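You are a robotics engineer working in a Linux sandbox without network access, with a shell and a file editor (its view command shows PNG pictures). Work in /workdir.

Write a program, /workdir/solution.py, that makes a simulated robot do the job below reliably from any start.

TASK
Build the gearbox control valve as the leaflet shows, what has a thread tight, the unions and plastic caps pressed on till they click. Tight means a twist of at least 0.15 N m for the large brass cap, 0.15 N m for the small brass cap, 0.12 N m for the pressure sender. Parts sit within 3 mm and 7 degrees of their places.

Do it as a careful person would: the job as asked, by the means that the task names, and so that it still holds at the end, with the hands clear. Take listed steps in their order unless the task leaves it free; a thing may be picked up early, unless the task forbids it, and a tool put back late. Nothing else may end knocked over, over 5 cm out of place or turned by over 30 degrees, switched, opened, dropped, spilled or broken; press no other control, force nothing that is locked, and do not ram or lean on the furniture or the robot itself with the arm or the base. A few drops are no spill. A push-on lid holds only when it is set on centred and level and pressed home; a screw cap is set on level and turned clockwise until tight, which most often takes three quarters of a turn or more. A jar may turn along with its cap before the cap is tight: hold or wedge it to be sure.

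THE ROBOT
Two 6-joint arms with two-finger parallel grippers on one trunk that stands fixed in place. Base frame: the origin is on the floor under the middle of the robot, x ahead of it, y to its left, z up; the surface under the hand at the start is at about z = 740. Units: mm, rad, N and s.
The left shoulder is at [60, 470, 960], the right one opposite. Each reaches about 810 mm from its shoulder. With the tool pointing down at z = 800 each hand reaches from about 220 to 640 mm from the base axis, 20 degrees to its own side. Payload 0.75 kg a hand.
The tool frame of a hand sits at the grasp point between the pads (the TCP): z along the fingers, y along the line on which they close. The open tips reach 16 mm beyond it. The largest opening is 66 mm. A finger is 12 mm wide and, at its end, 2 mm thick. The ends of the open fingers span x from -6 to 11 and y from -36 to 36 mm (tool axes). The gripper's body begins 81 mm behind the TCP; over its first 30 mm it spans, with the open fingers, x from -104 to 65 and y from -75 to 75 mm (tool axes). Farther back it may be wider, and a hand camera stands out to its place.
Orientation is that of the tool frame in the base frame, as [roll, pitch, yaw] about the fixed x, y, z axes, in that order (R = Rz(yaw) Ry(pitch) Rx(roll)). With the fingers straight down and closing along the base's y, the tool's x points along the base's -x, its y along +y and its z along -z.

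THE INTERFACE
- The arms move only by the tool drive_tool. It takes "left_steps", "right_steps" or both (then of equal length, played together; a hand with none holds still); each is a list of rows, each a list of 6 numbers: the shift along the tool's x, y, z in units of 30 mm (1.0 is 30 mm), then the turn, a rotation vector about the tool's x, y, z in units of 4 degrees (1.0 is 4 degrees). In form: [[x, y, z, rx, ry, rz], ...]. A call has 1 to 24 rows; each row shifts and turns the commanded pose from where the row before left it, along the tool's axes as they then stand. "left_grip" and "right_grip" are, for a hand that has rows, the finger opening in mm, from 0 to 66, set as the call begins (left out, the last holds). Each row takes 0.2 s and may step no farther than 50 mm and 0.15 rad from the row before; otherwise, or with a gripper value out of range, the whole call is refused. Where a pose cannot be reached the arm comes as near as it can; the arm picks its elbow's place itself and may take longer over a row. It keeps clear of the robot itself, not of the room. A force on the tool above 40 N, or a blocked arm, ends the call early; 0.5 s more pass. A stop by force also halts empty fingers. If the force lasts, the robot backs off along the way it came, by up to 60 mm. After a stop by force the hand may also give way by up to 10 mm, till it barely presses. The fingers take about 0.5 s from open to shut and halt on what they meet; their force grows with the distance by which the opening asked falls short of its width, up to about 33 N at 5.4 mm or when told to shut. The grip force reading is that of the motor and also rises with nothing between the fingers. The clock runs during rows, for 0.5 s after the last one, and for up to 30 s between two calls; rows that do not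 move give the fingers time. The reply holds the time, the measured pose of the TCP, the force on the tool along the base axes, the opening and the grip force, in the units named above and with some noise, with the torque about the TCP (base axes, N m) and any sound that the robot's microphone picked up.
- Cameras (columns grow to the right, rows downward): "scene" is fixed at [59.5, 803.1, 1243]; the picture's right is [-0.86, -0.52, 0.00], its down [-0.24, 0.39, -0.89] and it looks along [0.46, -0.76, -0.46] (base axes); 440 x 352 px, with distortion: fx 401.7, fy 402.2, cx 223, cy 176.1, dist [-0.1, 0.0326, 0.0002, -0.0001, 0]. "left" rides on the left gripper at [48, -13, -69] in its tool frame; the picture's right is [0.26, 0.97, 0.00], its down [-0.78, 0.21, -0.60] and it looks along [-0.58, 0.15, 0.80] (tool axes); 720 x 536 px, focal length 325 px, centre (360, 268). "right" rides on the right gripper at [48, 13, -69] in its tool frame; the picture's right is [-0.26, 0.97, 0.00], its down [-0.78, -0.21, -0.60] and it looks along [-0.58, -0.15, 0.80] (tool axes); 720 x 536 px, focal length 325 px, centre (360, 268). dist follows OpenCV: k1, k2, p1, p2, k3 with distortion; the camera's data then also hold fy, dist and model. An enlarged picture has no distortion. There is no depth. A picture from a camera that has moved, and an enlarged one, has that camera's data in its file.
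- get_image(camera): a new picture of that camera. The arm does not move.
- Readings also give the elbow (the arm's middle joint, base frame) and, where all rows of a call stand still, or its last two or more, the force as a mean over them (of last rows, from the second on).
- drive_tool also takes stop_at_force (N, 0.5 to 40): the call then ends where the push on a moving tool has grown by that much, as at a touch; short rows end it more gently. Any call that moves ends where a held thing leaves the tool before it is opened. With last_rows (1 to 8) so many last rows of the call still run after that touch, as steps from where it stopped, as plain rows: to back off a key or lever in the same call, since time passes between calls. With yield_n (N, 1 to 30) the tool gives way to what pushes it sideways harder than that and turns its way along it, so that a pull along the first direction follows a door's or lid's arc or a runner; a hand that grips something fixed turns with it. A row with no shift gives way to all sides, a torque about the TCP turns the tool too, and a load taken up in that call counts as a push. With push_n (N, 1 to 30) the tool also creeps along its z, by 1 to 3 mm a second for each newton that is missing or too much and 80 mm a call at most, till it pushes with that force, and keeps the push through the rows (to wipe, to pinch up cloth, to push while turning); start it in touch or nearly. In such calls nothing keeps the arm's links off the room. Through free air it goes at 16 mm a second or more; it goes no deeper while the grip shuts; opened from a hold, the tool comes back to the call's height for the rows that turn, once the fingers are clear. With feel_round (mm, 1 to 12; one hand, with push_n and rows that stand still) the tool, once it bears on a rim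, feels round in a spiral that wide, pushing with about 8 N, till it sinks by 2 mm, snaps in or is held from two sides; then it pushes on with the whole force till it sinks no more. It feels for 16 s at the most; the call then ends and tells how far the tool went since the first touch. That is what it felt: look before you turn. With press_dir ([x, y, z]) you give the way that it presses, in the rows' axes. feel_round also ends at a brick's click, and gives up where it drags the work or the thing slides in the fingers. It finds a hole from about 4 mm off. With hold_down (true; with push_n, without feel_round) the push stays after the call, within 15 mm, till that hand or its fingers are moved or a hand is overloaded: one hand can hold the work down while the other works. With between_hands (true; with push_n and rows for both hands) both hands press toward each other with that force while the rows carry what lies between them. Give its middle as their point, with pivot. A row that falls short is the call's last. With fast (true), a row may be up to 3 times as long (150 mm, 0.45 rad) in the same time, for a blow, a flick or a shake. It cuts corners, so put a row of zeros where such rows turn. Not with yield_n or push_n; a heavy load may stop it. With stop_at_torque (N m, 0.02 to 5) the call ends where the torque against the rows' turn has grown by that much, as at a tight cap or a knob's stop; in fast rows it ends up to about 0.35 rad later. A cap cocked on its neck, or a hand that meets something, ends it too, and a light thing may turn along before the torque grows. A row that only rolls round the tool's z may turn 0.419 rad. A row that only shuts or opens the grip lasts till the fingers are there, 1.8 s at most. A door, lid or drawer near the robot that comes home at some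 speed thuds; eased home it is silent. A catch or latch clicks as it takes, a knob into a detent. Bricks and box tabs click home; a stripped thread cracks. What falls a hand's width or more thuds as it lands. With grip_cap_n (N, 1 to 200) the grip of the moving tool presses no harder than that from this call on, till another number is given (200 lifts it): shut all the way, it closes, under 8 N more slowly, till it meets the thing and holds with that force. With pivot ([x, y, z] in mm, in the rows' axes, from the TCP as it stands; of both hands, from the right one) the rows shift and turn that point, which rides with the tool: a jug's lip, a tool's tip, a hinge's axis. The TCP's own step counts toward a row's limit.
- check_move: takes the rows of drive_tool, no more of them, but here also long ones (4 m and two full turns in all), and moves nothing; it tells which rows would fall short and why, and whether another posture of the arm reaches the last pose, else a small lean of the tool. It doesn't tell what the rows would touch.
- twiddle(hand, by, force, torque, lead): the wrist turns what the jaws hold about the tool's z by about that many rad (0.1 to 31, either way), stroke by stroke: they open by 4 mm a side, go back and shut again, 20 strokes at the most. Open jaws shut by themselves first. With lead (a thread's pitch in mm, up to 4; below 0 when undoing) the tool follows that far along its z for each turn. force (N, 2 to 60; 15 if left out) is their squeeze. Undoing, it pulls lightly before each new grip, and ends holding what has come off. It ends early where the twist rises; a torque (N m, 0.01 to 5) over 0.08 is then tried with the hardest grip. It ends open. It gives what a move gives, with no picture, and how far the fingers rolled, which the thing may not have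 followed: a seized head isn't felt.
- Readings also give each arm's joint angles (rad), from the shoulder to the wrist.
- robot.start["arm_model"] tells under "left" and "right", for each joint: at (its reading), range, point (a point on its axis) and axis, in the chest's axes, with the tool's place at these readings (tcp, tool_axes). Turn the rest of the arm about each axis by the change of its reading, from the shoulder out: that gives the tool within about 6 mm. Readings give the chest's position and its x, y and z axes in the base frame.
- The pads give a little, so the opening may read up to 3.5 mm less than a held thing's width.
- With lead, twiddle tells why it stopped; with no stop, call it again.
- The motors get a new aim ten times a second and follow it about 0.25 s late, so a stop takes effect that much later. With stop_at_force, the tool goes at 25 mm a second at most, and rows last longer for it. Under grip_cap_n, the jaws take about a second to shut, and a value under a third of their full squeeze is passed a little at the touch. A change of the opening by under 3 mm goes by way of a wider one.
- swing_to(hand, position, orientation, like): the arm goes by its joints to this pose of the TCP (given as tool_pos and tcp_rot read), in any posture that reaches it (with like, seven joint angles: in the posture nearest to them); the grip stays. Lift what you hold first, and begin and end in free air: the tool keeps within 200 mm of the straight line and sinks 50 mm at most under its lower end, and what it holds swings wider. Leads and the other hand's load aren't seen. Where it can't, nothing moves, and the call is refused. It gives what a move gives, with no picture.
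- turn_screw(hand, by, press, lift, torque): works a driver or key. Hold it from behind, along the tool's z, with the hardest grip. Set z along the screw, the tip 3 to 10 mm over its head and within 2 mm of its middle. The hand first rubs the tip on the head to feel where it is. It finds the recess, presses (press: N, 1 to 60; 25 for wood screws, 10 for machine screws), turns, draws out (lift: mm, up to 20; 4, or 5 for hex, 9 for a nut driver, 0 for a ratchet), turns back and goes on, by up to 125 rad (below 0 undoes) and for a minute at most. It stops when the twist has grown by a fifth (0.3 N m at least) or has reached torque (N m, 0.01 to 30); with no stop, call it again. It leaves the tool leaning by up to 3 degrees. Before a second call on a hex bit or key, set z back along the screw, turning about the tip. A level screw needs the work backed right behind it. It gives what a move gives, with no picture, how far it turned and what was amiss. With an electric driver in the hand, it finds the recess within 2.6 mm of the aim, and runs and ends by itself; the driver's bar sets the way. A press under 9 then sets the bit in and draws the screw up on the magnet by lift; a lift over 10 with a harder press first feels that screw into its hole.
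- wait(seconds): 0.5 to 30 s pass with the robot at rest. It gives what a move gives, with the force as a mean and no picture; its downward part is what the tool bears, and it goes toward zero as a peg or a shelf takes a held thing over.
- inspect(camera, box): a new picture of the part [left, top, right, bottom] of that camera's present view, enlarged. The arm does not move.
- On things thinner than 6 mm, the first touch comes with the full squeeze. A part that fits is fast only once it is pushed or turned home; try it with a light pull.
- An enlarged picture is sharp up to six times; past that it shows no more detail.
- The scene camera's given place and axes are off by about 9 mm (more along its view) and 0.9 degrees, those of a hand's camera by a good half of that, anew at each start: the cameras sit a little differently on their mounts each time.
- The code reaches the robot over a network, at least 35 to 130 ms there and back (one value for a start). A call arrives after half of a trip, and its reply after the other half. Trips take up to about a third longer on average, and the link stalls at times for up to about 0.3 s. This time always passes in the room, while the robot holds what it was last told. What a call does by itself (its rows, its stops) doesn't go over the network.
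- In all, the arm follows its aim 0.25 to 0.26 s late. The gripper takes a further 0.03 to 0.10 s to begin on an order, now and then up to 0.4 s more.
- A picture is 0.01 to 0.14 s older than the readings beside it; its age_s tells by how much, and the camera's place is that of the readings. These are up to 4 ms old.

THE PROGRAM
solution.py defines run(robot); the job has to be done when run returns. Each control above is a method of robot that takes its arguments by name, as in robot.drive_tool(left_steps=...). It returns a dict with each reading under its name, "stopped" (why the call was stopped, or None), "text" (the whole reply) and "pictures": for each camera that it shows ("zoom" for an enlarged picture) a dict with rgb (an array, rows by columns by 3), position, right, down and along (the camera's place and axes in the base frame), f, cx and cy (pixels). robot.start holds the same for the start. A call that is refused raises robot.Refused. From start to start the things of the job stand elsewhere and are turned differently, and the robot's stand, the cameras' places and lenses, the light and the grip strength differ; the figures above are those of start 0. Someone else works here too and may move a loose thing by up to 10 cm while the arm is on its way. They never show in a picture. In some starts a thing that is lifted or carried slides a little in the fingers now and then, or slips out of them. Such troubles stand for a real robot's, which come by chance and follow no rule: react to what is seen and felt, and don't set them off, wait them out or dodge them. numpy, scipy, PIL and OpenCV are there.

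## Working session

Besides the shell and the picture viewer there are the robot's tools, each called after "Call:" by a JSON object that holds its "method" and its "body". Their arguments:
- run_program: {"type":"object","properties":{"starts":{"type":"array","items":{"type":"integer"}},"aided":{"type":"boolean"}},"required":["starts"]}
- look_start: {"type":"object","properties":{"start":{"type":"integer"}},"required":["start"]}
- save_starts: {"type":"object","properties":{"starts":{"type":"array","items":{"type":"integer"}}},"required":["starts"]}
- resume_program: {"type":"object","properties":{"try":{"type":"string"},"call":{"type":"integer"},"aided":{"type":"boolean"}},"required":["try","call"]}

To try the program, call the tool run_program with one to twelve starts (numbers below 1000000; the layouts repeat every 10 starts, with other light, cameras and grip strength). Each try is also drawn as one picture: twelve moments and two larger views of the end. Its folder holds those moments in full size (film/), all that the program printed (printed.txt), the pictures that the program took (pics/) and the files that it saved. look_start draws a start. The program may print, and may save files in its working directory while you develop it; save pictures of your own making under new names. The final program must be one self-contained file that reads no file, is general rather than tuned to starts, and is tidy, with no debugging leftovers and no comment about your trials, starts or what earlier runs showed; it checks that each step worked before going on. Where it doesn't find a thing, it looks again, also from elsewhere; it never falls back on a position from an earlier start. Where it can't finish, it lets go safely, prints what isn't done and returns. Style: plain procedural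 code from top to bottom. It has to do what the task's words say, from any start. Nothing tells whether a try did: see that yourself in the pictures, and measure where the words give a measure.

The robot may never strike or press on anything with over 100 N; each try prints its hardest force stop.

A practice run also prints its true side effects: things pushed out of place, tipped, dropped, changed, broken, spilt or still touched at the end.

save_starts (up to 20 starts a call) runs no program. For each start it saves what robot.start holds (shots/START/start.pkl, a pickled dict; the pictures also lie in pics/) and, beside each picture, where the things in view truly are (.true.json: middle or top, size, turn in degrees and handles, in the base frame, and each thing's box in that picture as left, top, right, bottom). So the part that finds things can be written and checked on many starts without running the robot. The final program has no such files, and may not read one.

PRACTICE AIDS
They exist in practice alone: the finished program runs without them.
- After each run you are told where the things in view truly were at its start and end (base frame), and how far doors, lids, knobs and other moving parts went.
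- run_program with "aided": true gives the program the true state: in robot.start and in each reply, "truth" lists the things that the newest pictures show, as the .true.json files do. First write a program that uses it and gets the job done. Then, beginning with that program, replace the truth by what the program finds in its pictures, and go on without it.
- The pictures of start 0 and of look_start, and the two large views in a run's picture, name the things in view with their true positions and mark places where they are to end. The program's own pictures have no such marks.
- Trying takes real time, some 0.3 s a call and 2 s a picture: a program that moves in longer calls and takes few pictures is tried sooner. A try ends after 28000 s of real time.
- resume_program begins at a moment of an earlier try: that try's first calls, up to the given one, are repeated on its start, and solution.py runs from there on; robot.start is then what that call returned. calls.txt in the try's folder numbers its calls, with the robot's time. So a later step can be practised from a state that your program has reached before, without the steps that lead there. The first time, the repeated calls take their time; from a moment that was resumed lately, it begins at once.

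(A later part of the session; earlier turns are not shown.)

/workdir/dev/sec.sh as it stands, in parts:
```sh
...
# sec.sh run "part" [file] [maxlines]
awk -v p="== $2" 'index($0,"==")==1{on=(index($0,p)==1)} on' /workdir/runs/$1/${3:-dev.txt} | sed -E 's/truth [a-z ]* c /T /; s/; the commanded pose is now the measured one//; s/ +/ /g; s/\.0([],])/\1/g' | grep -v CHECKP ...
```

Call:
{"method": "run_program", "body": {"starts": [47,57,48,58,49,40,41,42,43,44,45,46], "aided": true}}

```text
start 47: the program ran to its end; ended at 1273 s after 1218 calls; force stops 0; side effects: none; picture: runs/024_start47/film.png
truly, at the start (base frame, mm): valve block middle [546.0, 47.0, 774.0], turned -98.0 degrees; selector spool middle [618.0, 385.0, 774.0], turned -84.0 degrees; red selector lever middle [525.0, 375.0, 764.0], turned -84.0 degrees; bronze piston middle [632.0, 254.0, 769.0], turned -84.0 degrees; steel ball middle [501.0, 240.0, 772.0], turned -84.0 degrees; yellow spring middle [559.0, 312.0, 761.0], turned -84.0 degrees; green spring middle [566.0, 247.0, 761.0], turned -84.0 degrees; oil strainer middle [494.0, 305.0, 772.0], turned -84.0 degrees; large brass cap middle [608.0, -150.0, 770.0], turned -98.0 degrees; small brass cap middle [599.0, -215.0, 770.0], turned -98.0 degrees; pressure sender middle [590.0, -281.0, 768.0], turned -98.0 degrees; brass inlet union middle [543.0, -141.0, 765.0], turned -98.0 degrees; steel outlet union middle [534.0, -206.0, 765.0], turned -98.0 degrees; yellow dust cap middle [478.0, -132.0, 767.0], turned -98.0 degrees; blue dust cap middle [469.0, -198.0, 767.0], turned -98.0 degrees; black lever cap middle [625.0, 319.0, 766.0], turned -84.0 degrees
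truly, at the end (base frame, mm): valve block middle [546.0, 47.0, 774.0], turned -98.0 degrees; selector spool middle [618.0, 385.0, 774.0], turned -84.0 degrees; red selector lever middle [525.0, 375.0, 764.0], turned -84.0 degrees; bronze piston middle [632.0, 254.0, 769.0], turned -84.0 degrees; steel ball middle [501.0, 240.0, 772.0], turned -84.0 degrees; yellow spring middle [559.0, 312.0, 761.0], turned -84.0 degrees; green spring middle [566.0, 247.0, 761.0], turned -84.0 degrees; oil strainer middle [494.0, 305.0, 772.0], turned -84.0 degrees; large brass cap middle [608.0, -150.0, 770.0], turned -98.0 degrees; small brass cap middle [599.0, -215.0, 770.0], turned -98.0 degrees; pressure sender middle [590.0, -281.0, 768.0], turned -98.0 degrees; brass inlet union middle [543.0, -141.0, 765.0], turned -98.0 degrees; steel outlet union middle [514.0, -1.0, 802.0], turned -63.0 degrees; yellow dust cap middle [478.0, -132.0, 767.0], turned -98.0 degrees; blue dust cap middle [514.0, -1.0, 814.0], turned -66.0 degrees; black lever cap middle [625.0, 319.0, 766.0], turned -84.0 degrees

start 57: the program ran to its end; ended at 458 s after 350 calls; force stops 0; side effects: none; picture: runs/024_start57/film.png
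truly, at the start (base frame, mm): valve block middle [546.0, 48.0, 774.0], turned -98.0 degrees; selector spool middle [618.0, 385.0, 774.0], turned -84.0 degrees; red selector lever middle [525.0, 375.0, 764.0], turned -84.0 degrees; bronze piston middle [632.0, 254.0, 769.0], turned -84.0 degrees; steel ball middle [501.0, 240.0, 772.0], turned -84.0 degrees; yellow spring middle [559.0, 312.0, 761.0], turned -84.0 degrees; green spring middle [566.0, 247.0, 761.0], turned -84.0 degrees; oil strainer middle [494.0, 305.0, 772.0], turned -84.0 degrees; large brass cap middle [608.0, -150.0, 770.0], turned -98.0 degrees; small brass cap middle [599.0, -215.0, 770.0], turned -98.0 degrees; pressure sender middle [591.0, -281.0, 768.0], turned -98.0 degrees; brass inlet union middle [543.0, -141.0, 765.0], turned -98.0 degrees; steel outlet union middle [534.0, -206.0, 765.0], turned -98.0 degrees; yellow dust cap middle [478.0, -132.0, 767.0], turned -98.0 degrees; blue dust cap middle [469.0, -197.0, 767.0], turned -98.0 degrees; black lever cap middle [625.0, 319.0, 766.0], turned -84.0 degrees
truly, at the end (base frame, mm): valve block middle [546.0, 48.0, 774.0], turned -98.0 degrees; selector spool middle [618.0, 385.0, 774.0], turned -84.0 degrees; red selector lever middle [525.0, 375.0, 764.0], turned -84.0 degrees; steel ball middle [501.0, 240.0, 772.0], turned -84.0 degrees; yellow spring middle [559.0, 312.0, 761.0], turned -84.0 degrees; oil strainer middle [494.0, 305.0, 772.0], turned -84.0 degrees; large brass cap middle [608.0, -150.0, 770.0], turned -98.0 degrees; small brass cap middle [599.0, -215.0, 770.0], turned -98.0 degrees; pressure sender middle [591.0, -281.0, 768.0], turned -98.0 degrees; brass inlet union middle [543.0, -141.0, 765.0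], turned -98.0 degrees; steel outlet union middle [513.0, -3.0, 807.0], turned -36.0 degrees; yellow dust cap middle [478.0, -132.0, 767.0], turned -98.0 degrees; blue dust cap middle [512.0, -6.0, 818.0], turned -45.0 degrees; fittings board middle [534.0, -206.0, 749.0], turned -98.0 degrees; leaflet middle [819.0, 91.0, 873.0], turned -87.0 degrees; orange towel middle [580.0, -441.0, 761.0]
Mishap: the outlet union is not where it was.
EXCEPTION, see dev.txt

start 48: the program ran to its end; ended at 1282 s after 1232 calls; force stops 0; side effects: none; picture: runs/024_start48/film.png
truly, at the start (base frame, mm): valve block middle [582.0, 89.0, 774.0], turned -101.0 degrees; selector spool middle [576.0, 438.0, 774.0], turned -92.0 degrees; red selector lever middle [482.0, 441.0, 764.0], turned -92.0 degrees; bronze piston middle [572.0, 307.0, 769.0], turned -92.0 degrees; steel ball middle [440.0, 311.0, 772.0], turned -92.0 degrees; yellow spring middle [508.0, 375.0, 761.0], turned -92.0 degrees; green spring middle [506.0, 309.0, 761.0], turned -92.0 degrees; oil strainer middle [442.0, 377.0, 772.0], turned -92.0 degrees; large brass cap middle [591.0, -94.0, 770.0], turned -91.0 degrees; small brass cap middle [590.0, -160.0, 770.0], turned -91.0 degrees; pressure sender middle [590.0, -226.0, 768.0], turned -91.0 degrees; brass inlet union middle [525.0, -93.0, 765.0], turned -91.0 degrees; steel outlet union middle [524.0, -159.0, 765.0], turned -91.0 degrees; yellow dust cap middle [459.0, -92.0, 767.0], turned -91.0 degrees; blue dust cap middle [458.0, -158.0, 767.0], turned -91.0 degrees; black lever cap middle [574.0, 373.0, 766.0], turned -92.0 degrees
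truly, at the end (base frame, mm): valve block middle [582.0, 89.0, 774.0], turned -101.0 degrees; selector spool middle [576.0, 438.0, 774.0], turned -92.0 degrees; red selector lever middle [482.0, 441.0, 764.0], turned -92.0 degrees; bronze piston middle [572.0, 307.0, 769.0], turned -92.0 degrees; yellow spring middle [508.0, 375.0, 761.0], turned -92.0 degrees; green spring middle [506.0, 309.0, 761.0], turned -92.0 degrees; oil strainer middle [442.0, 377.0, 772.0], turned -92.0 degrees; large brass cap middle [591.0, -94.0, 770.0], turned -91.0 degrees; small brass cap middle [590.0, -160.0, 770.0], turned -91.0 degrees; pressure sender middle [590.0, -226.0, 768.0], turned -91.0 degrees; brass inlet union middle [525.0, -93.0, 765.0], turned -91.0 degrees; steel outlet union middle [548.0, 42.0, 803.0], turned -40.0 degrees; yellow dust cap middle [459.0, -92.0, 767.0], turned -91.0 degrees; blue dust cap middle [548.0, 42.0, 814.0], turned -41.0 degrees; black lever cap middle [574.0, 373.0, 766.0], turned -92.0 degrees; valve parts board middle [508.0, 375.0, 753.0], turned -92.0 degrees

start 58: the program ran to its end; ended at 861 s after 755 calls; force stops 0; side effects: none; picture: runs/024_start58/film.png
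truly, at the start (base frame, mm): valve block middle [582.0, 89.0, 774.0], turned -101.0 degrees; selector spool middle [576.0, 439.0, 774.0], turned -92.0 degrees; red selector lever middle [482.0, 442.0, 764.0], turned -92.0 degrees; bronze piston middle [571.0, 307.0, 769.0], turned -92.0 degrees; steel ball middle [440.0, 311.0, 772.0], turned -92.0 degrees; yellow spring middle [508.0, 375.0, 761.0], turned -92.0 degrees; green spring middle [505.0, 309.0, 761.0], turned -92.0 degrees; oil strainer middle [442.0, 377.0, 772.0], turned -92.0 degrees; large brass cap middle [591.0, -93.0, 770.0], turned -91.0 degrees; small brass cap middle [590.0, -159.0, 770.0], turned -91.0 degrees; pressure sender middle [590.0, -225.0, 768.0], turned -91.0 degrees; brass inlet union middle [525.0, -93.0, 765.0], turned -91.0 degrees; steel outlet union middle [524.0, -159.0, 765.0], turned -91.0 degrees; yellow dust cap middle [459.0, -92.0, 767.0], turned -91.0 degrees; blue dust cap middle [458.0, -158.0, 767.0], turned -91.0 degrees; black lever cap middle [574.0, 373.0, 766.0], turned -92.0 degrees
truly, at the end (base frame, mm): valve block middle [582.0, 89.0, 774.0], turned -101.0 degrees; red selector lever middle [482.0, 442.0, 764.0], turned -92.0 degrees; bronze piston middle [571.0, 307.0, 769.0], turned -92.0 degrees; yellow spring middle [508.0, 375.0, 761.0], turned -92.0 degrees; green spring middle [505.0, 309.0, 761.0], turned -92.0 degrees; oil strainer middle [442.0, 377.0, 772.0], turned -92.0 degrees; large brass cap middle [591.0, -93.0, 770.0], turned -91.0 degrees; small brass cap middle [590.0, -159.0, 770.0], turned -91.0 degrees; pressure sender middle [590.0, -225.0, 768.0], turned -91.0 degrees; brass inlet union middle [525.0, -93.0, 765.0],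 turned -91.0 degrees; steel outlet union middle [547.0, 40.0, 806.0], turned -49.0 degrees; yellow dust cap middle [459.0, -92.0, 767.0], turned -91.0 degrees; blue dust cap middle [546.0, 39.0, 817.0], turned -37.0 degrees; fittings board middle [524.0, -159.0, 749.0], turned -91.0 degrees; orange towel middle [530.0, -391.0, 761.0]; leaflet middle [812.0, 48.0, 873.0], turned -88.0 degrees
EXCEPTION, see dev.txt

start 49: the program ran to its end; ended at 1277 s after 1211 calls; force stops 0; side effects: none; picture: runs/024_start49/film.png
truly, at the start (base frame, mm): valve block middle [568.0, 114.0, 774.0], turned -80.0 degrees; selector spool middle [580.0, 434.0, 774.0], turned -85.0 degrees; red selector lever middle [487.0, 425.0, 764.0], turned -85.0 degrees; bronze piston middle [592.0, 302.0, 769.0], turned -85.0 degrees; steel ball middle [461.0, 290.0, 772.0], turned -85.0 degrees; yellow spring middle [521.0, 362.0, 761.0], turned -85.0 degrees; green spring middle [527.0, 296.0, 761.0], turned -85.0 degrees; oil strainer middle [455.0, 356.0, 772.0], turned -85.0 degrees; large brass cap middle [577.0, -81.0, 770.0], turned -91.0 degrees; small brass cap middle [575.0, -147.0, 770.0], turned -91.0 degrees; pressure sender middle [573.0, -213.0, 768.0], turned -91.0 degrees; brass inlet union middle [511.0, -79.0, 765.0], turned -91.0 degrees; steel outlet union middle [509.0, -145.0, 765.0], turned -91.0 degrees; yellow dust cap middle [445.0, -78.0, 767.0], turned -91.0 degrees; blue dust cap middle [443.0, -144.0, 767.0], turned -91.0 degrees; black lever cap middle [586.0, 368.0, 766.0], turned -85.0 degrees
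truly, at the end (base frame, mm): valve block middle [568.0, 114.0, 774.0], turned -80.0 degrees; selector spool middle [580.0, 434.0, 774.0], turned -85.0 degrees; red selector lever middle [487.0, 425.0, 764.0], turned -85.0 degrees; bronze piston middle [592.0, 302.0, 769.0], turned -85.0 degrees; steel ball middle [461.0, 290.0, 772.0], turned -85.0 degrees; yellow spring middle [521.0, 362.0, 761.0], turned -85.0 degrees; green spring middle [527.0, 296.0, 761.0], turned -85.0 degrees; oil strainer middle [455.0, 356.0, 772.0], turned -85.0 degrees; large brass cap middle [577.0, -81.0, 770.0], turned -91.0 degrees; small brass cap middle [575.0, -147.0, 770.0], turned -91.0 degrees; pressure sender middle [573.0, -213.0, 768.0], turned -91.0 degrees; brass inlet union middle [543.0, 110.0, 803.0], turned -57.0 degrees; steel outlet union middle [509.0, -145.0, 765.0], turned -91.0 degrees; yellow dust cap middle [543.0, 110.0, 814.0], turned -62.0 degrees; black lever cap middle [586.0, 368.0, 766.0], turned -85.0 degrees; valve parts board middle [521.0, 362.0, 753.0], turned -85.0 degrees

start 40: the program ran to its end; ended at 1336 s after 439 calls; force stops 0; side effects: none; picture: runs/024_start40/film.png
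truly, at the start (base frame, mm): valve block middle [495.0, 118.0, 774.0], turned -105.0 degrees; selector spool middle [579.0, 439.0, 774.0], turned -100.0 degrees; red selector lever middle [487.0, 455.0, 764.0], turned -100.0 degrees; bronze piston middle [556.0, 309.0, 769.0], turned -100.0 degrees; steel ball middle [426.0, 332.0, 772.0], turned -100.0 degrees; yellow spring middle [503.0, 385.0, 761.0], turned -100.0 degrees; green spring middle [491.0, 320.0, 761.0], turned -100.0 degrees; oil strainer middle [438.0, 397.0, 772.0], turned -100.0 degrees; large brass cap middle [576.0, -106.0, 770.0], turned -101.0 degrees; small brass cap middle [564.0, -171.0, 770.0], turned -101.0 degrees; pressure sender middle [552.0, -236.0, 768.0], turned -101.0 degrees; brass inlet union middle [512.0, -94.0, 765.0], turned -101.0 degrees; steel outlet union middle [499.0, -159.0, 765.0], turned -101.0 degrees; yellow dust cap middle [447.0, -82.0, 767.0], turned -101.0 degrees; blue dust cap middle [435.0, -147.0, 767.0], turned -101.0 degrees; black lever cap middle [568.0, 374.0, 766.0], turned -100.0 degrees
truly, at the end (base frame, mm): valve block middle [495.0, 118.0, 774.0], turned -105.0 degrees; selector spool middle [579.0, 439.0, 774.0], turned -100.0 degrees; red selector lever middle [487.0, 455.0, 764.0], turned -100.0 degrees; bronze piston middle [319.0, -78.0, 751.0], turned -143.0 degrees; yellow spring middle [503.0, 385.0, 761.0], turned -100.0 degrees; green spring middle [491.0, 320.0, 761.0], turned -100.0 degrees; oil strainer middle [438.0, 397.0, 772.0], turned -100.0 degrees; large brass cap middle [321.0, -20.0, 752.0], turned -62.0 degrees; small brass cap middle [564.0, -171.0, 770.0], turned -101.0 degrees; pressure sender middle [552.0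, -236.0, 768.0], turned -101.0 degrees; brass inlet union middle [512.0, -94.0, 765.0], turned -101.0 degrees; steel outlet union middle [499.0, -159.0, 765.0], turned -101.0 degrees; yellow dust cap middle [320.0, -77.0, 771.0], turned -51.0 degrees; blue dust cap middle [435.0, -147.0, 767.0], turned -101.0 degrees; black lever cap middle [568.0, 374.0, 766.0], turned -100.0 degrees; valve parts board middle [503.0, 385.0, 753.0], turned -100.0 degrees

start 41: the program ran to its end; ended at 1071 s after 439 calls; force stops 0; side effects: none; picture: runs/024_start41/film.png
truly, at the start (base frame, mm): valve block middle [528.0, 122.0, 774.0], turned -117.0 degrees; selector spool middle [585.0, 429.0, 774.0], turned -91.0 degrees; red selector lever middle [491.0, 431.0, 764.0], turned -91.0 degrees; bronze piston middle [582.0, 297.0, 769.0], turned -91.0 degrees; steel ball middle [450.0, 300.0, 772.0], turned -91.0 degrees; yellow spring middle [518.0, 364.0, 761.0], turned -91.0 degrees; green spring middle [516.0, 298.0, 761.0], turned -91.0 degrees; oil strainer middle [452.0, 366.0, 772.0], turned -91.0 degrees; large brass cap middle [590.0, -96.0, 770.0], turned -102.0 degrees; small brass cap middle [577.0, -161.0, 770.0], turned -102.0 degrees; pressure sender middle [563.0, -225.0, 768.0], turned -102.0 degrees; brass inlet union middle [526.0, -82.0, 765.0], turned -102.0 degrees; steel outlet union middle [512.0, -147.0, 765.0], turned -102.0 degrees; yellow dust cap middle [461.0, -69.0, 767.0], turned -102.0 degrees; blue dust cap middle [448.0, -134.0, 767.0], turned -102.0 degrees; black lever cap middle [584.0, 363.0, 766.0], turned -91.0 degrees
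truly, at the end (base frame, mm): valve block middle [528.0, 122.0, 774.0], turned -117.0 degrees; selector spool middle [323.0, 83.0, 770.0], turned -172.0 degrees; red selector lever middle [492.0, 431.0, 764.0], turned -91.0 degrees; bronze piston middle [582.0, 297.0, 769.0], turned -91.0 degrees; steel ball middle [286.0, -121.0, 747.0], turned 70.0 degrees; yellow spring middle [518.0, 364.0, 761.0], turned -92.0 degrees; green spring middle [516.0, 298.0, 761.0], turned -91.0 degrees; oil strainer middle [452.0, 366.0, 772.0], turned -91.0 degrees; large brass cap middle [590.0, -95.0, 770.0], turned -102.0 degrees; small brass cap middle [324.0, -15.0, 752.0], turned -62.0 degrees; pressure sender middle [563.0, -224.0, 768.0], turned -102.0 degrees; brass inlet union middle [323.0, 34.0, 757.0], turned -40.0 degrees; steel outlet union middle [512.0, -146.0, 765.0], turned -102.0 degrees; yellow dust cap middle [461.0, -68.0, 767.0], turned -102.0 degrees; blue dust cap middle [447.0, -132.0, 767.0], turned -102.0 degrees; black lever cap middle [584.0, 363.0, 766.0], turned -91.0 degrees

start 42: the program ran to its end; ended at 1314 s after 383 calls; force stops 0; side effects: none; picture: runs/024_start42/film.png
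truly, at the start (base frame, mm): valve block middle [520.0, 111.0, 774.0], turned -125.0 degrees; selector spool middle [602.0, 443.0, 774.0], turned -84.0 degrees; red selector lever middle [508.0, 434.0, 764.0], turned -84.0 degrees; bronze piston middle [615.0, 311.0, 769.0], turned -84.0 degrees; steel ball middle [483.0, 299.0, 772.0], turned -84.0 degrees; yellow spring middle [543.0, 371.0, 761.0], turned -84.0 degrees; green spring middle [549.0, 305.0, 761.0], turned -84.0 degrees; oil strainer middle [477.0, 364.0, 772.0], turned -84.0 degrees; large brass cap middle [564.0, -90.0, 770.0], turned -90.0 degrees; small brass cap middle [564.0, -156.0, 770.0], turned -90.0 degrees; pressure sender middle [564.0, -222.0, 768.0], turned -90.0 degrees; brass inlet union middle [498.0, -90.0, 765.0], turned -90.0 degrees; steel outlet union middle [498.0, -156.0, 765.0], turned -90.0 degrees; yellow dust cap middle [432.0, -90.0, 767.0], turned -90.0 degrees; blue dust cap middle [432.0, -156.0, 767.0], turned -90.0 degrees; black lever cap middle [608.0, 377.0, 766.0], turned -84.0 degrees
truly, at the end (base frame, mm): valve block middle [520.0, 111.0, 774.0], turned -125.0 degrees; selector spool middle [602.0, 443.0, 774.0], turned -84.0 degrees; red selector lever middle [508.0, 434.0, 764.0], turned -84.0 degrees; bronze piston middle [615.0, 312.0, 769.0], turned -84.0 degrees; steel ball middle [483.0, 299.0, 772.0], turned -84.0 degrees; yellow spring middle [325.0, -67.0, 757.0], turned -139.0 degrees; green spring middle [549.0, 305.0, 761.0], turned -84.0 degrees; oil strainer middle [477.0, 364.0, 772.0], turned -84.0 degrees; large brass cap middle [564.0, -91.0, 770.0], turned -90.0 degrees; small brass cap middle [563.0, -157.0, 770.0], turned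 -90.0 degrees; brass inlet union middle [498.0, -90.0, 765.0], turned -90.0 degrees; yellow dust cap middle [432.0, -90.0, 767.0], turned -90.0 degrees; blue dust cap middle [431.0, -156.0, 767.0], turned -90.0 degrees; black lever cap middle [608.0, 377.0, 766.0], turned -84.0 degrees; orange towel middle [530.0, -391.0, 761.0]; fittings board middle [497.0, -156.0, 749.0], turned -90.0 degrees

start 43: the program ran to its end; ended at 991 s after 576 calls; force stops 0; side effects: none; picture: runs/024_start43/film.png
truly, at the start (base frame, mm): valve block middle [490.0, 103.0, 774.0], turned -81.0 degrees; selector spool middle [614.0, 418.0, 774.0], turned -110.0 degrees; red selector lever middle [526.0, 450.0, 764.0], turned -110.0 degrees; bronze piston middle [568.0, 294.0, 769.0], turned -110.0 degrees; steel ball middle [444.0, 339.0, 772.0], turned -110.0 degrees; yellow spring middle [529.0, 379.0, 761.0], turned -110.0 degrees; green spring middle [506.0, 317.0, 761.0], turned -110.0 degrees; oil strainer middle [467.0, 401.0, 772.0], turned -110.0 degrees; large brass cap middle [572.0, -93.0, 770.0], turned -91.0 degrees; small brass cap middle [571.0, -159.0, 770.0], turned -91.0 degrees; pressure sender middle [569.0, -225.0, 768.0], turned -91.0 degrees; brass inlet union middle [506.0, -92.0, 765.0], turned -91.0 degrees; steel outlet union middle [505.0, -158.0, 765.0], turned -91.0 degrees; yellow dust cap middle [440.0, -91.0, 767.0], turned -91.0 degrees; blue dust cap middle [439.0, -157.0, 767.0], turned -91.0 degrees; black lever cap middle [591.0, 356.0, 766.0], turned -110.0 degrees
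truly, at the end (base frame, mm): valve block middle [490.0, 103.0, 774.0], turned -81.0 degrees; selector spool middle [324.0, 32.0, 770.0], turned -160.0 degrees; red selector lever middle [312.0, -43.0, 746.0], turned -153.0 degrees; bronze piston middle [568.0, 294.0, 769.0], turned -110.0 degrees; steel ball middle [324.0, 81.0, 747.0], turned -144.0 degrees; yellow spring middle [529.0, 378.0, 761.0], turned -110.0 degrees; green spring middle [506.0, 316.0, 761.0], turned -110.0 degrees; oil strainer middle [325.0, 129.0, 754.0], turned -153.0 degrees; large brass cap middle [332.0, -126.0, 756.0], turned -65.0 degrees; small brass cap middle [571.0, -159.0, 770.0], turned -91.0 degrees; pressure sender middle [570.0, -225.0, 768.0], turned -91.0 degrees; brass inlet union middle [506.0, -92.0, 765.0], turned -91.0 degrees; steel outlet union middle [505.0, -158.0, 765.0], turned -91.0 degrees; yellow dust cap middle [440.0, -91.0, 767.0], turned -91.0 degrees; blue dust cap middle [325.0, -18.0, 749.0], turned -71.0 degrees; black lever cap middle [591.0, 356.0, 766.0], turned -110.0 degrees

start 44: the program ran to its end; ended at 1333 s after 398 calls; force stops 0; side effects: none; picture: runs/024_start44/film.png
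truly, at the start (base frame, mm): valve block middle [565.0, 104.0, 774.0], turned -94.0 degrees; selector spool middle [582.0, 443.0, 774.0], turned -100.0 degrees; red selector lever middle [490.0, 459.0, 764.0], turned -100.0 degrees; bronze piston middle [560.0, 313.0, 769.0], turned -100.0 degrees; steel ball middle [430.0, 335.0, 772.0], turned -100.0 degrees; yellow spring middle [506.0, 389.0, 761.0], turned -100.0 degrees; green spring middle [495.0, 324.0, 761.0], turned -100.0 degrees; oil strainer middle [441.0, 400.0, 772.0], turned -100.0 degrees; large brass cap middle [598.0, -81.0, 770.0], turned -88.0 degrees; small brass cap middle [600.0, -147.0, 770.0], turned -88.0 degrees; pressure sender middle [603.0, -213.0, 768.0], turned -88.0 degrees; brass inlet union middle [532.0, -83.0, 765.0], turned -88.0 degrees; steel outlet union middle [535.0, -149.0, 765.0], turned -88.0 degrees; yellow dust cap middle [466.0, -85.0, 767.0], turned -88.0 degrees; blue dust cap middle [469.0, -151.0, 767.0], turned -88.0 degrees; black lever cap middle [571.0, 378.0, 766.0], turned -100.0 degrees
truly, at the end (base frame, mm): valve block middle [565.0, 104.0, 774.0], turned -94.0 degrees; selector spool middle [582.0, 443.0, 774.0], turned -100.0 degrees; red selector lever middle [490.0, 459.0, 764.0], turned -100.0 degrees; bronze piston middle [560.0, 313.0, 769.0], turned -100.0 degrees; yellow spring middle [506.0, 389.0, 761.0], turned -100.0 degrees; green spring middle [399.0, -216.0, 747.0], turned -68.0 degrees; oil strainer middle [441.0, 400.0, 772.0], turned -100.0 degrees; large brass cap middle [598.0, -81.0, 770.0], turned -88.0 degrees; small brass cap middle [600.0, -147.0, 770.0], turned -88.0 degrees; pressure sender middle [603.0, -213.0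, 768.0], turned -88.0 degrees; brass inlet union middle [317.0, -71.0, 757.0], turned -135.0 degrees; steel outlet union middle [535.0, -149.0, 765.0], turned -88.0 degrees; yellow dust cap middle [467.0, -85.0, 767.0], turned -88.0 degrees; blue dust cap middle [469.0, -151.0, 767.0], turned -88.0 degrees; black lever cap middle [317.0, -22.0, 748.0], turned -151.0 degrees; valve parts board middle [506.0, 389.0, 753.0], turned -100.0 degrees

start 45: the program ran to its end; ended at 962 s after 540 calls; force stops 0; side effects: none; picture: runs/024_start45/film.png
truly, at the start (base frame, mm): valve block middle [499.0, 114.0, 774.0], turned -80.0 degrees; selector spool middle [569.0, 436.0, 774.0], turned -94.0 degrees; red selector lever middle [476.0, 443.0, 764.0], turned -94.0 degrees; bronze piston middle [560.0, 305.0, 769.0], turned -94.0 degrees; steel ball middle [428.0, 314.0, 772.0], turned -94.0 degrees; yellow spring middle [499.0, 375.0, 761.0], turned -94.0 degrees; green spring middle [494.0, 309.0, 761.0], turned -94.0 degrees; oil strainer middle [433.0, 380.0, 772.0], turned -94.0 degrees; large brass cap middle [579.0, -82.0, 770.0], turned -91.0 degrees; small brass cap middle [578.0, -148.0, 770.0], turned -91.0 degrees; pressure sender middle [576.0, -214.0, 768.0], turned -91.0 degrees; brass inlet union middle [513.0, -80.0, 765.0], turned -91.0 degrees; steel outlet union middle [512.0, -146.0, 765.0], turned -91.0 degrees; yellow dust cap middle [447.0, -79.0, 767.0], turned -91.0 degrees; blue dust cap middle [446.0, -145.0, 767.0], turned -91.0 degrees; black lever cap middle [565.0, 370.0, 766.0], turned -94.0 degrees
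truly, at the end (base frame, mm): valve block middle [499.0, 114.0, 774.0], turned -80.0 degrees; selector spool middle [324.0, -7.0, 770.0], turned 165.0 degrees; red selector lever middle [476.0, 443.0, 764.0], turned -94.0 degrees; bronze piston middle [560.0, 305.0, 769.0], turned -94.0 degrees; steel ball middle [428.0, 314.0, 772.0], turned -94.0 degrees; yellow spring middle [499.0, 375.0, 761.0], turned -94.0 degrees; green spring middle [494.0, 309.0, 761.0], turned -94.0 degrees; oil strainer middle [249.0, -112.0, 754.0], turned -150.0 degrees; large brass cap middle [579.0, -82.0, 770.0], turned -91.0 degrees; small brass cap middle [578.0, -148.0, 770.0], turned -91.0 degrees; pressure sender middle [284.0, -80.0, 751.0], turned 114.0 degrees; brass inlet union middle [513.0, -80.0, 765.0], turned -91.0 degrees; steel outlet union middle [512.0, -146.0, 765.0], turned -91.0 degrees; yellow dust cap middle [326.0, 28.0, 749.0], turned -5.0 degrees; blue dust cap middle [446.0, -145.0, 767.0], turned -91.0 degrees; black lever cap middle [565.0, 370.0, 766.0], turned -94.0 degrees

start 46: the program ran to its end; ended at 1165 s after 285 calls; force stops 0; side effects: none; picture: runs/024_start46/film.png
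truly, at the start (base frame, mm): valve block middle [548.0, 110.0, 774.0], turned -66.0 degrees; selector spool middle [565.0, 475.0, 774.0], turned -88.0 degrees; red selector lever middle [471.0, 471.0, 764.0], turned -88.0 degrees; bronze piston middle [570.0, 343.0, 769.0], turned -88.0 degrees; steel ball middle [438.0, 338.0, 772.0], turned -88.0 degrees; yellow spring middle [502.0, 406.0, 761.0], turned -88.0 degrees; green spring middle [504.0, 340.0, 761.0], turned -88.0 degrees; oil strainer middle [436.0, 404.0, 772.0], turned -88.0 degrees; large brass cap middle [583.0, -93.0, 770.0], turned -98.0 degrees; small brass cap middle [573.0, -159.0, 770.0], turned -98.0 degrees; pressure sender middle [564.0, -224.0, 768.0], turned -98.0 degrees; brass inlet union middle [518.0, -84.0, 765.0], turned -98.0 degrees; steel outlet union middle [508.0, -149.0, 765.0], turned -98.0 degrees; yellow dust cap middle [452.0, -75.0, 767.0], turned -98.0 degrees; blue dust cap middle [443.0, -140.0, 767.0], turned -98.0 degrees; black lever cap middle [568.0, 409.0, 766.0], turned -88.0 degrees
truly, at the end (base frame, mm): valve block middle [548.0, 110.0, 774.0], turned -66.0 degrees; selector spool middle [565.0, 475.0, 774.0], turned -88.0 degrees; red selector lever middle [471.0, 471.0, 764.0], turned -88.0 degrees; bronze piston middle [570.0, 343.0, 769.0], turned -88.0 degrees; steel ball middle [438.0, 338.0, 772.0], turned -88.0 degrees; yellow spring middle [502.0, 406.0, 761.0], turned -88.0 degrees; green spring middle [504.0, 340.0, 761.0], turned -88.0 degrees; oil strainer middle [436.0, 404.0, 772.0], turned -88.0 degrees; large brass cap middle [583.0, -93.0, 770.0], turned -98.0 degrees; small brass cap middle [574.0, -159.0, 770.0], turned -98.0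 degrees; pressure sender middle [564.0, -224.0, 768.0], turned -98.0 degrees; brass inlet union middle [518.0, -84.0, 765.0], turned -98.0 degrees; steel outlet union middle [320.0, -71.0, 774.0], turned -35.0 degrees; black lever cap middle [318.0, -69.0, 748.0], turned -130.0 degrees; valve parts board middle [502.0, 406.0, 753.0], turned -88.0 degrees; orange towel middle [530.0, -391.0, 761.0]
```

```bash
cd /workdir; for s in 47 48; do echo "-- $s"; grep RESULT runs/024_start$s/dev.txt | sed -E 's/RESULT //; s/\.0\b//g; s/ +/ /g; s/(\.[0-9])[0-9]{3,}/\1/g' | tr -d "'" | cut -c1-130 | head -42; done
```

```text
-- 47
press V1 (802, 805, 0, 0) lean 28 at [1.38 1.11 3.57] force 16 [] -> (802, 805, 0, 0) 1
reset None None [] -> (802, 805, 0, 0) 1
press V2 (802, 805, 0, 0) lean 38 at [ 1.47 -0. 3.22] force 16 [snap] -> (802, 805, 0, 0) 2
reset out 3.5 [pop] -> (803, 807, 0, 0) 1
press V3 (803, 807, 0, 0) lean 28 at [ 1.64 -0.9 3.4 ] force 15 [] -> (803, 807, 0, 0) 1
reset out 8.3 [] -> (803, 807, 0, 0) 1
press V0 (803, 807, 0, 0) [] -> (802, 805, 0, 0) 1
reset None None [] -> (802, 805, 0, 0) 1
press V1 (802, 805, 0, 0) lean 28 at [ 1.22 -0.2 2.71] force 16 [] -> (803, 807, 0, 0) 1
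reset collar down 11 [] -> (802, 805, 0, 0) 1
press V2 (802, 805, 0, 0) lean 38 at [0.83 1.14 2.28] force 16 [] -> (803, 807, 0, 0) 1
reset out 8.3 [] -> (803, 807, 0, 0) 1
press V3 (803, 807, 0, 0) lean 28 at [1.37 0.56 2.1 ] force 15 [] -> (803, 807, 0, 0) 1
reset across 8.3 [] -> (803, 807, 0, 0) 1
press V0 (803, 807, 0, 0) [] -> (802, 805, 0, 0) 1
reset None None [] -> (802, 805, 0, 0) 1
press V1 (802, 805, 0, 0) lean 28 at [1.58 0.08 3.27] force 16 [] -> (803, 807, 0, 0) 1
reset out 8.3 [] -> (803, 807, 0, 0) 1
press V2 (803, 807, 0, 0) lean 38 at [ 1.54 -0.21 3.48] force 16 [] -> (803, 807, 0, 0) 1
reset across 8.3 [] -> (803, 807, 0, 0) 1
press V3 (803, 807, 0, 0) lean 28 at [0.9 0.57 2.29] force 15 [] -> (803, 807, 0, 0) 1
reset collar down 2 [snap] -> (802, 805, 0, 0) 2
press V0 (802, 805, 0, 0) [pop] -> (803, 807, 0, 0) 1
reset out 8.3 [] -> (803, 807, 0, 0) 1
press V1 (803, 807, 0, 0) lean 28 at [ 2.15 -0.96 3.57] force 16 [] -> (803, 807, 0, 0) 1
reset across 8.3 [] -> (803, 807, 0, 0) 1
press V2 (803, 807, 0, 0) lean 38 at [1.45 0.27 3.66] force 16 [] -> (803, 807, 0, 0) 1
reset collar down 3 [snap] -> (802, 805, 0, 0) 2
press V3 (802, 805, 0, 0) lean 28 at [1.42 0.73 3.89] force 1 [] -> (802, 805, 0, 0) 2
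reset collar up 1 [pop, snap] -> (802, 805, 0, 0) 2
press V0 (802, 805, 0, 0) [pop] -> (803, 807, 0, 0) 1
reset across 8.3 [] -> (803, 807, 0, 0) 1
press V1 (803, 807, 0, 0) lean 28 at [ 1.27 -0.24 3.48] force 16 [] -> (803, 807, 0, 0) 1
reset collar down 1 [snap] -> (802, 805, 0, 0) 2
press V2 (802, 805, 0, 0) lean 38 at [ 0.89 -0.59 3.12] force 1 [] -> (802, 805, 0, 0) 2
reset up None [pop] -> (802, 805, 0, 0) 1
press V3 (802, 805, 0, 0) lean 28 at [1.4 0.5 3.58] force 15 [] -> (803, 807, 0, 0) 1
reset across 8.3 [] -> (803, 807, 0, 0) 1
press V0 (803, 807, 0, 0) [] -> (803, 807, 0, 0) 1
reset collar down 1 [snap] -> (802, 805, 0, 0) 2
press V1 (802, 805, 0, 0) lean 28 at [1.42 0.59 3.83] force 1 [] -> (802, 805, 0, 0) 2
reset collar up 3 [pop, snap] -> (802, 805, 0, 0) 2
-- 48
press V3 (802, 805, 0, 0) lean 26 at [ 2.17 -0.35 3.56] force 15 [snap] -> (802, 805, 0, 0) 1
reset None None [] -> (802, 805, 0, 0) 1
press V0 (802, 805, 0, 0) [snap, pop] -> (803, 805, 0, 0) 1
reset collar down 11 [] -> (803, 805, 0, 0) 1
press V1 (803, 805, 0, 0) lean 26 at [1.68 0.5 3.75] force 16 [] -> (803, 805, 0, 0) 1
reset out 8.3 [] -> (803, 805, 0, 0) 1
press V2 (803, 805, 0, 0) lean 36 at [ 0.71 -0.37 2.34] force 16 [] -> (803, 805, 0, 0) 1
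reset across 8.3 [] -> (803, 805, 0, 0) 1
press V3 (803, 805, 0, 0) lean 26 at [1.54 0.03 3.85] force 15 [] -> (803, 805, 0, 0) 1
reset collar down 1 [snap] -> (802, 804, 0, 0) 2
press V0 (802, 804, 0, 0) [pop] -> (803, 805, 0, 0) 1
reset out 8.3 [] -> (803, 805, 0, 0) 1
press V1 (803, 805, 0, 0) lean 26 at [1.44 0.01 2.94] force 16 [] -> (803, 805, 0, 0) 1
reset across 8.3 [] -> (803, 805, 0, 0) 1
press V2 (803, 805, 0, 0) lean 36 at [1.05 0.42 2.48] force 16 [] -> (803, 805, 0, 0) 1
reset collar down 2 [snap] -> (802, 804, 0, 0) 2
press V3 (802, 804, 0, 0) lean 26 at [ 1.41 -0.69 3.67] force 1 [] -> (802, 804, 0, 0) 2
reset up 4.7 [pop] -> (802, 804, 0, 0) 1
press V0 (802, 804, 0, 0) [] -> (803, 805, 0, 0) 1
reset across 8.3 [] -> (803, 805, 0, 0) 1
press V1 (803, 805, 0, 0) lean 26 at [1.32 0.46 3.63] force 16 [] -> (803, 805, 0, 0) 1
reset collar down 1 [snap] -> (802, 804, 0, 0) 2
press V2 (802, 804, 0, 0) lean 36 at [1.4 0.25 3.31] force 1 [] -> (802, 804, 0, 0) 2
reset collar up 8 [pop, snap] -> (802, 804, 0, 0) 2
press V3 (802, 804, 0, 0) lean 26 at [0.72 0.37 2.56] force 1 [] -> (802, 804, 0, 0) 2
reset across 0.7 [pop] -> (802, 804, 0, 0) 1
press V0 (802, 804, 0, 0) [] -> (803, 805, 0, 0) 1
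reset collar down 11 [] -> (802, 804, 0, 0) 1
press V1 (802, 804, 0, 0) lean 26 at [1.61 0.88 3.8 ] force 16 [] -> (803, 805, 0, 0) 1
reset out 8.3 [] -> (803, 805, 0, 0) 1
press V2 (803, 805, 0, 0) lean 36 at [1.37 0.68 2.82] force 16 [] -> (803, 805, 0, 0) 1
reset across 8.3 [] -> (803, 805, 0, 0) 1
press V3 (803, 805, 0, 0) lean 26 at [0.77 0.17 2.49] force 15 [] -> (803, 805, 0, 0) 1
reset collar down 11 [] -> (803, 805, 0, 0) 1
press V0 (803, 805, 0, 0) [] -> (803, 805, 0, 0) 1
reset out 8.3 [] -> (803, 805, 0, 0) 1
press V1 (803, 805, 0, 0) lean 26 at [0.88 1.18 2.72] force 16 [] -> (803, 805, 0, 0) 1
reset across 8.3 [] -> (803, 805, 0, 0) 1
press V2 (803, 805, 0, 0) lean 36 at [1.55 0.24 3.95] force 16 [] -> (803, 805, 0, 0) 1
reset collar down 11 [] -> (802, 804, 0, 0) 1
press V3 (802, 804, 0, 0) lean 26 at [2.02 0.73 3.99] force 15 [] -> (803, 805, 0, 0) 1
reset out 8.3 [] -> (803, 805, 0, 0) 1
```

```bash
cd /workdir; f=runs/024_start47/trace.txt; n=$(grep -n "RESULT press" $f | head -1 | cut -d: -f1); sed -n "$((n-22)),$((n+45))p" $f | sed -E 's/truth [a-z ]* c /T /; s/ +/ /g; s/\.0([],])/\1/g; s/\. / /g' | cut -c1-130
```

```text
 seat 2.0 0.61 at end 0.61
 lower [ 3.84 -0.16 8.37] -2.2 0.4 [-3 38 -7 -1 5 -1.]
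 lower [3.7 0.09 7.04] -1.2 1.1 [ -3 40 -13 -1 8 -0.]
 lower [2.19 0.54 4.31] -1.4 0.3 [-2 39 -9 -2 5 1.]
 lower [1.38 1.11 3.57] -2.4 0.9 [ 2 38 -8 -5 5 7.]
 push 1.0 [-0.9 -0.02 -1.36] -3.4 [ 2 34 -4 -5 0 7.]
 push 2.0 [-1.46 -0.13 -2.07] -2.8 [ 2 30 1 -5 -7 7.]
 push 3.0 [-2.16 -0.18 -2.06] -1.9 [ 2 27 -1 -5 -5 7.]
 push 4.0 [-2.44 0.02 -2.24] 0.9 [ 2 23 -1 -5 -9 7.]
 push 5.0 [-2.68 0.09 -2.19] 0.6 [ 2 20 -1 -5 -12 7.]
 push 6.0 [-3.87 -0.03 -2.39] 1.6 [ 2 15 1 -5 -11 7.]
 push 7.0 [-4.62 -0 -2.43] 0.3 [ 2 13 -2 -4 -9 7.]
 push 8.0 [-4.87 -0.22 -2.3 ] 2.0 [ 2 9 -3 -4 -10 7.]
 push 9.0 [-5.54 -0.18 -2.81] 2.1 [ 2 7 -3 -4 -11 7.]
 push 10.0 [-5.79 -0.22 -2.6 ] 2.8 [ 2 4 -5 -4 -12 5.]
 push 11.0 [-6.61 -0.07 -3.04] 4.4 [ 2 1 -5 -4 -12 5.]
 push 12.0 [-6.79 -0.14 -3.26] 4.7 [ 2 -2 -7 -4 -14 5.]
 push 13.0 [-7.27 -0.1 -3.39] 5.7 [ 2 -4 -8 -4 -14 5.]
 push 14.0 [-8.31 0.29 -3.72] 6.3 [ 2 -7 -11 -2 -10 5.]
 push 15.0 [-8.62 0.35 -4.05] 7.6 [ 2 -9 -12 -2 -12 5.]
 push 16.0 [-9.09 0.29 -4.24] 10.3 [ 2 -14 -9 -2 -18 5.]
 lift [1.35 0.12 6.33] -1.3
RESULT press V1 (802, 805, 0, 0) lean 28 at [1.38 1.11 3.57] force 16.0 [] -> (802, 805, 0, 0) 1
 block seen [-0.07 0.27 -0.55 -0.03 0.17 -0.04] 0.87 206 1
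RESULT reset None None [] -> (802, 805, 0, 0) 1
 seat 2.5 0.65 at end 0.65
 lower [4.74 0.33 9.96] -2.5 -0.6 [ 3 35 -3 -1 2 2.]
 lower [3.97 0.24 8.16] -2.5 -0.1 [ 3 35 -4 -2 2 3.]
 lower [2.87 0.21 6.17] -2.7 0.2 [ 3 35 -5 -4 3 5.]
 lower [ 1.47 -0 3.22] -3.0 -0.6 [ 3 35 -2 -2 0 3.]
 push 1.0 [-0.83 0.04 -1.2 ] -2.3 [ 3 31 4 0 -10 -0.]
 push 2.0 [-1.45 -0.01 -1.54] -1.7 [ 2 28 2 2 -10 -2.]
 push 3.0 [-1.44 -0.24 -1.45] -1.8 [ 2 26 0 3 -13 -4.]
 push 4.0 [-1.93 -1.02 -1.56] -0.6 [ 2 23 -2 -6 -13 10.]
 push 5.0 [-3.1 -0.91 -1.97] 0.6 [ 2 19 -3 -6 -10 10.]
 push 6.0 [-3.34 -0.85 -1.9 ] 0.4 [ 2 17 -5 -6 -11 10.]
 push 7.0 [-3.83 -0.79 -2.34] 2.1 [ 2 14 -5 -5 -15 9.]
 push 8.0 [-4.44 -0.68 -2.41] 2.9 [ 2 10 -5 -5 -17 10.]
 push 9.0 [-4.62 -0.69 -2.35] 4.0 [ 2 7 -6 -5 -20 10.]
 push 10.0 [-5.41 -0.75 -2.68] 4.4 [ 2 4 -8 -4 -18 10.]
 push 11.0 [-5.79 -0.7 -2.91] 5.4 [ 2 1 -8 -4 -21 10.]
 push 12.0 [-6.32 -0.65 -3.04] 5.6 [ 2 -2 -10 -4 -21 9.]
 push 13.0 [-7.48 -0.74 -3.23] 6.1 [ 2 -8 -5 -4 -27 9.]
 push 14.0 [-8.01 -0.71 -3.56] 7.1 [ 2 -10 -7 -4 -27 9.]
 push 15.0 [-9.74 -0.59 -3.95] 7.9 [ 2 -14 -8 -4 -21 9.]
 push 16.0 [-10.07 -0.54 -3.98] 9.3 [ 2 -17 -10 -4 -23 10.]
 call 215 drive_tool ['heard: snap']
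 lift [ 0.79 -0.23 1.73] -2.8
 lift [ 0.41 -0.28 3.5 ] -4.4
 lift [ 0.55 -0.36 10.41] -4.9
RESULT press V2 (802, 805, 0, 0) lean 38 at [ 1.47 -0 3.22] force 16.0 ['snap'] -> (802, 805, 0, 0) 2
 seen [ 0.85 1.94 0.69 -0.05 0.03 -1.27] 0.85 T [515, -1, 814] inblock [ 51.8 -24 ] z [805, 823] yaw -61.0 tilt 0
 seen twice [-0.66 -1.32 1.39 -0.07 0.05 5.21] 0.88
 lower [1.51 1.16 5.53] 2.8 -0.3 [ 1 -5 -5 -2 2 4.]
 lower [1.34 0.85 3.57] 2.7 -0.0 [ 2 -6 -4 -1 1 0.]
 lower [0.7 0.65 1.36] 1.7 -0.0 [ 2 -8 -1 -1 1 2.]
 lower [ 0.45 0.33 -0.94] 1.7 -1.2 [ 2 -7 -0 -1 -1 2.]
 shut t 338.0 p [ 0.18 -0.37 -1.8 ] [ 0.01 -0.07 0.31] F [-0.07, 0.61, 4.86] T [0.21, 0.18, -0.02] w 16.9 30.2 
 push 0.7 [ 0.1 -0.07 0.08] 3.9 [ 1 -6 -0 1 -7 2.]
 push 1.4 [-0.04 0.02 0.06] 6.5 [ 1 -7 0 2 -11 1.]
 push 2.1 [-0.1 -0.09 0.12] 2.1 [ 1 -6 -5 2 -9 1.]
 push 2.8 [-0.19 -0.09 0.1 ] 4.7 [ 1 -6 -5 2 -12 1.]
 call 234 drive_tool ['heard: pop']
 push 3.5 [-0.98 -0.07 -0.06] 4.5 [ 1 -7 -7 2 -11 1.]
 block seen [ 0.15 -0.15 -0.62 0.09 0.1 -0.1 ] 0.79 206 1
RESULT reset out 3.5 ['pop'] -> (803, 807, 0, 0) 1
 seat 4.0 0.62 at end 0.59
 lower [ 4.4 -0.96 8.01] -1.9 -0.3 [ 0 40 -9 3 5 -2.]
```

```bash
cd /workdir; for s in 49 57 58; do echo "-- $s"; grep RESULT runs/024_start$s/dev.txt | sed -E 's/RESULT //; s/\.0\b//g; s/ +/ /g; s/(\.[0-9])[0-9]{3,}/\1/g; s/ at \[[^]]*\]//; s/, 0, 0\)/)/g; s/press (V.) \([^)]*\)/\1/; s/force //' | tr -d "'" | cut -c1-100 | paste - - | head -22; done; tail -3 runs/024_start57/dev.txt runs/024_start58/dev.txt | cut -c1-150
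```

```text
-- 49
V3 lean 12 15 [] -> (802, 805) 1	reset None None [] -> (802, 805) 1
V0 [snap] -> (802, 804) 2	reset out 2.8 [pop] -> (802, 804) 1
V1 lean 12 16 [] -> (803, 805) 1	reset out 8.3 [] -> (803, 805) 1
V2 lean 22 16 [] -> (803, 805) 1	reset across 8.3 [] -> (803, 805) 1
V3 lean 12 15 [] -> (803, 805) 1	reset collar down 1 [snap] -> (802, 804) 2
V0 [] -> (802, 804) 2	reset up None [pop] -> (802, 804) 1
V1 lean 12 16 [] -> (803, 805) 1	reset across 8.3 [] -> (803, 805) 1
V2 lean 22 16 [] -> (803, 805) 1	reset collar down 1 [snap] -> (802, 804) 2
V3 lean 12 1 [] -> (802, 804) 2	reset collar up 8 [pop] -> (802, 804) 1
V0 [] -> (802, 804) 1	reset None None [] -> (802, 804) 1
V1 lean 12 16 [] -> (803, 805) 1	reset collar down 11 [] -> (802, 804) 1
V2 lean 22 16 [] -> (803, 805) 1	reset out 8.3 [] -> (803, 805) 1
V3 lean 12 15 [] -> (803, 805) 1	reset across 8.3 [] -> (803, 805) 1
V0 [] -> (802, 804) 1	reset None None [] -> (802, 804) 1
V1 lean 12 16 [] -> (803, 805) 1	reset out 8.3 [] -> (803, 805) 1
V2 lean 22 16 [] -> (803, 805) 1	reset across 8.3 [] -> (803, 805) 1
V3 lean 12 15 [] -> (803, 805) 1	reset collar down 1 [snap] -> (802, 804) 2
V0 [] -> (802, 804) 2	reset up 5.7 [pop] -> (802, 804) 1
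V1 lean 12 16 [] -> (802, 804) 1	reset None None [] -> (802, 804) 1
V2 lean 22 16 [] -> (803, 805) 1	reset collar down 1 [snap] -> (802, 804) 2
V3 lean 12 1 [] -> (802, 804) 2	reset collar up 7 [pop, snap] -> (802, 804) 2
V0 [pop] -> (802, 804) 1	reset None None [] -> (802, 804) 1
-- 57
V0 [snap] -> (802, 804) 2	reset across 2.0 [pop] -> (802, 804) 1
V1 lean 28 16 [] -> (803, 805) 1	reset collar down 11 [] -> (803, 805) 1
V2 lean 38 16 [] -> (803, 805) 1	reset out 8.3 [] -> (803, 805) 1
V3 lean 28 15 [] -> (803, 805) 1	reset across 8.3 [] -> (807, 806, 14, 14) 1
-- 58
V0 [snap, pop] -> (803, 805) 1	reset collar down 11 [] -> (803, 805) 1
V1 lean 26 16 [] -> (803, 805) 1	reset out 8.3 [] -> (803, 805) 1
V2 lean 36 16 [] -> (803, 805) 1	reset across 8.3 [] -> (803, 805) 1
V3 lean 26 15 [] -> (803, 805) 1	reset collar down 11 [] -> (803, 805) 1
V0 [] -> (803, 805) 1	reset out 8.3 [] -> (803, 805) 1
V1 lean 26 16 [] -> (803, 805) 1	reset across 8.3 [] -> (803, 805) 1
V2 lean 36 16 [] -> (803, 805) 1	reset collar down 11 [] -> (803, 805) 1
V3 lean 26 15 [] -> (803, 805) 1	reset out 8.3 [] -> (803, 805) 1
V0 [] -> (803, 805) 1	reset across 8.3 [] -> (803, 805) 1
V1 lean 26 16 [] -> (803, 805) 1	reset collar down 11 [] -> (803, 805) 1
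V2 lean 36 16 [] -> (803, 805) 1	reset out 8.3 [] -> (803, 805) 1
V3 lean 26 15 [] -> (803, 805) 1	reset across 8.3 [] -> (806, 806, 11, 11) 1tail: option used in invalid context -- 3
```

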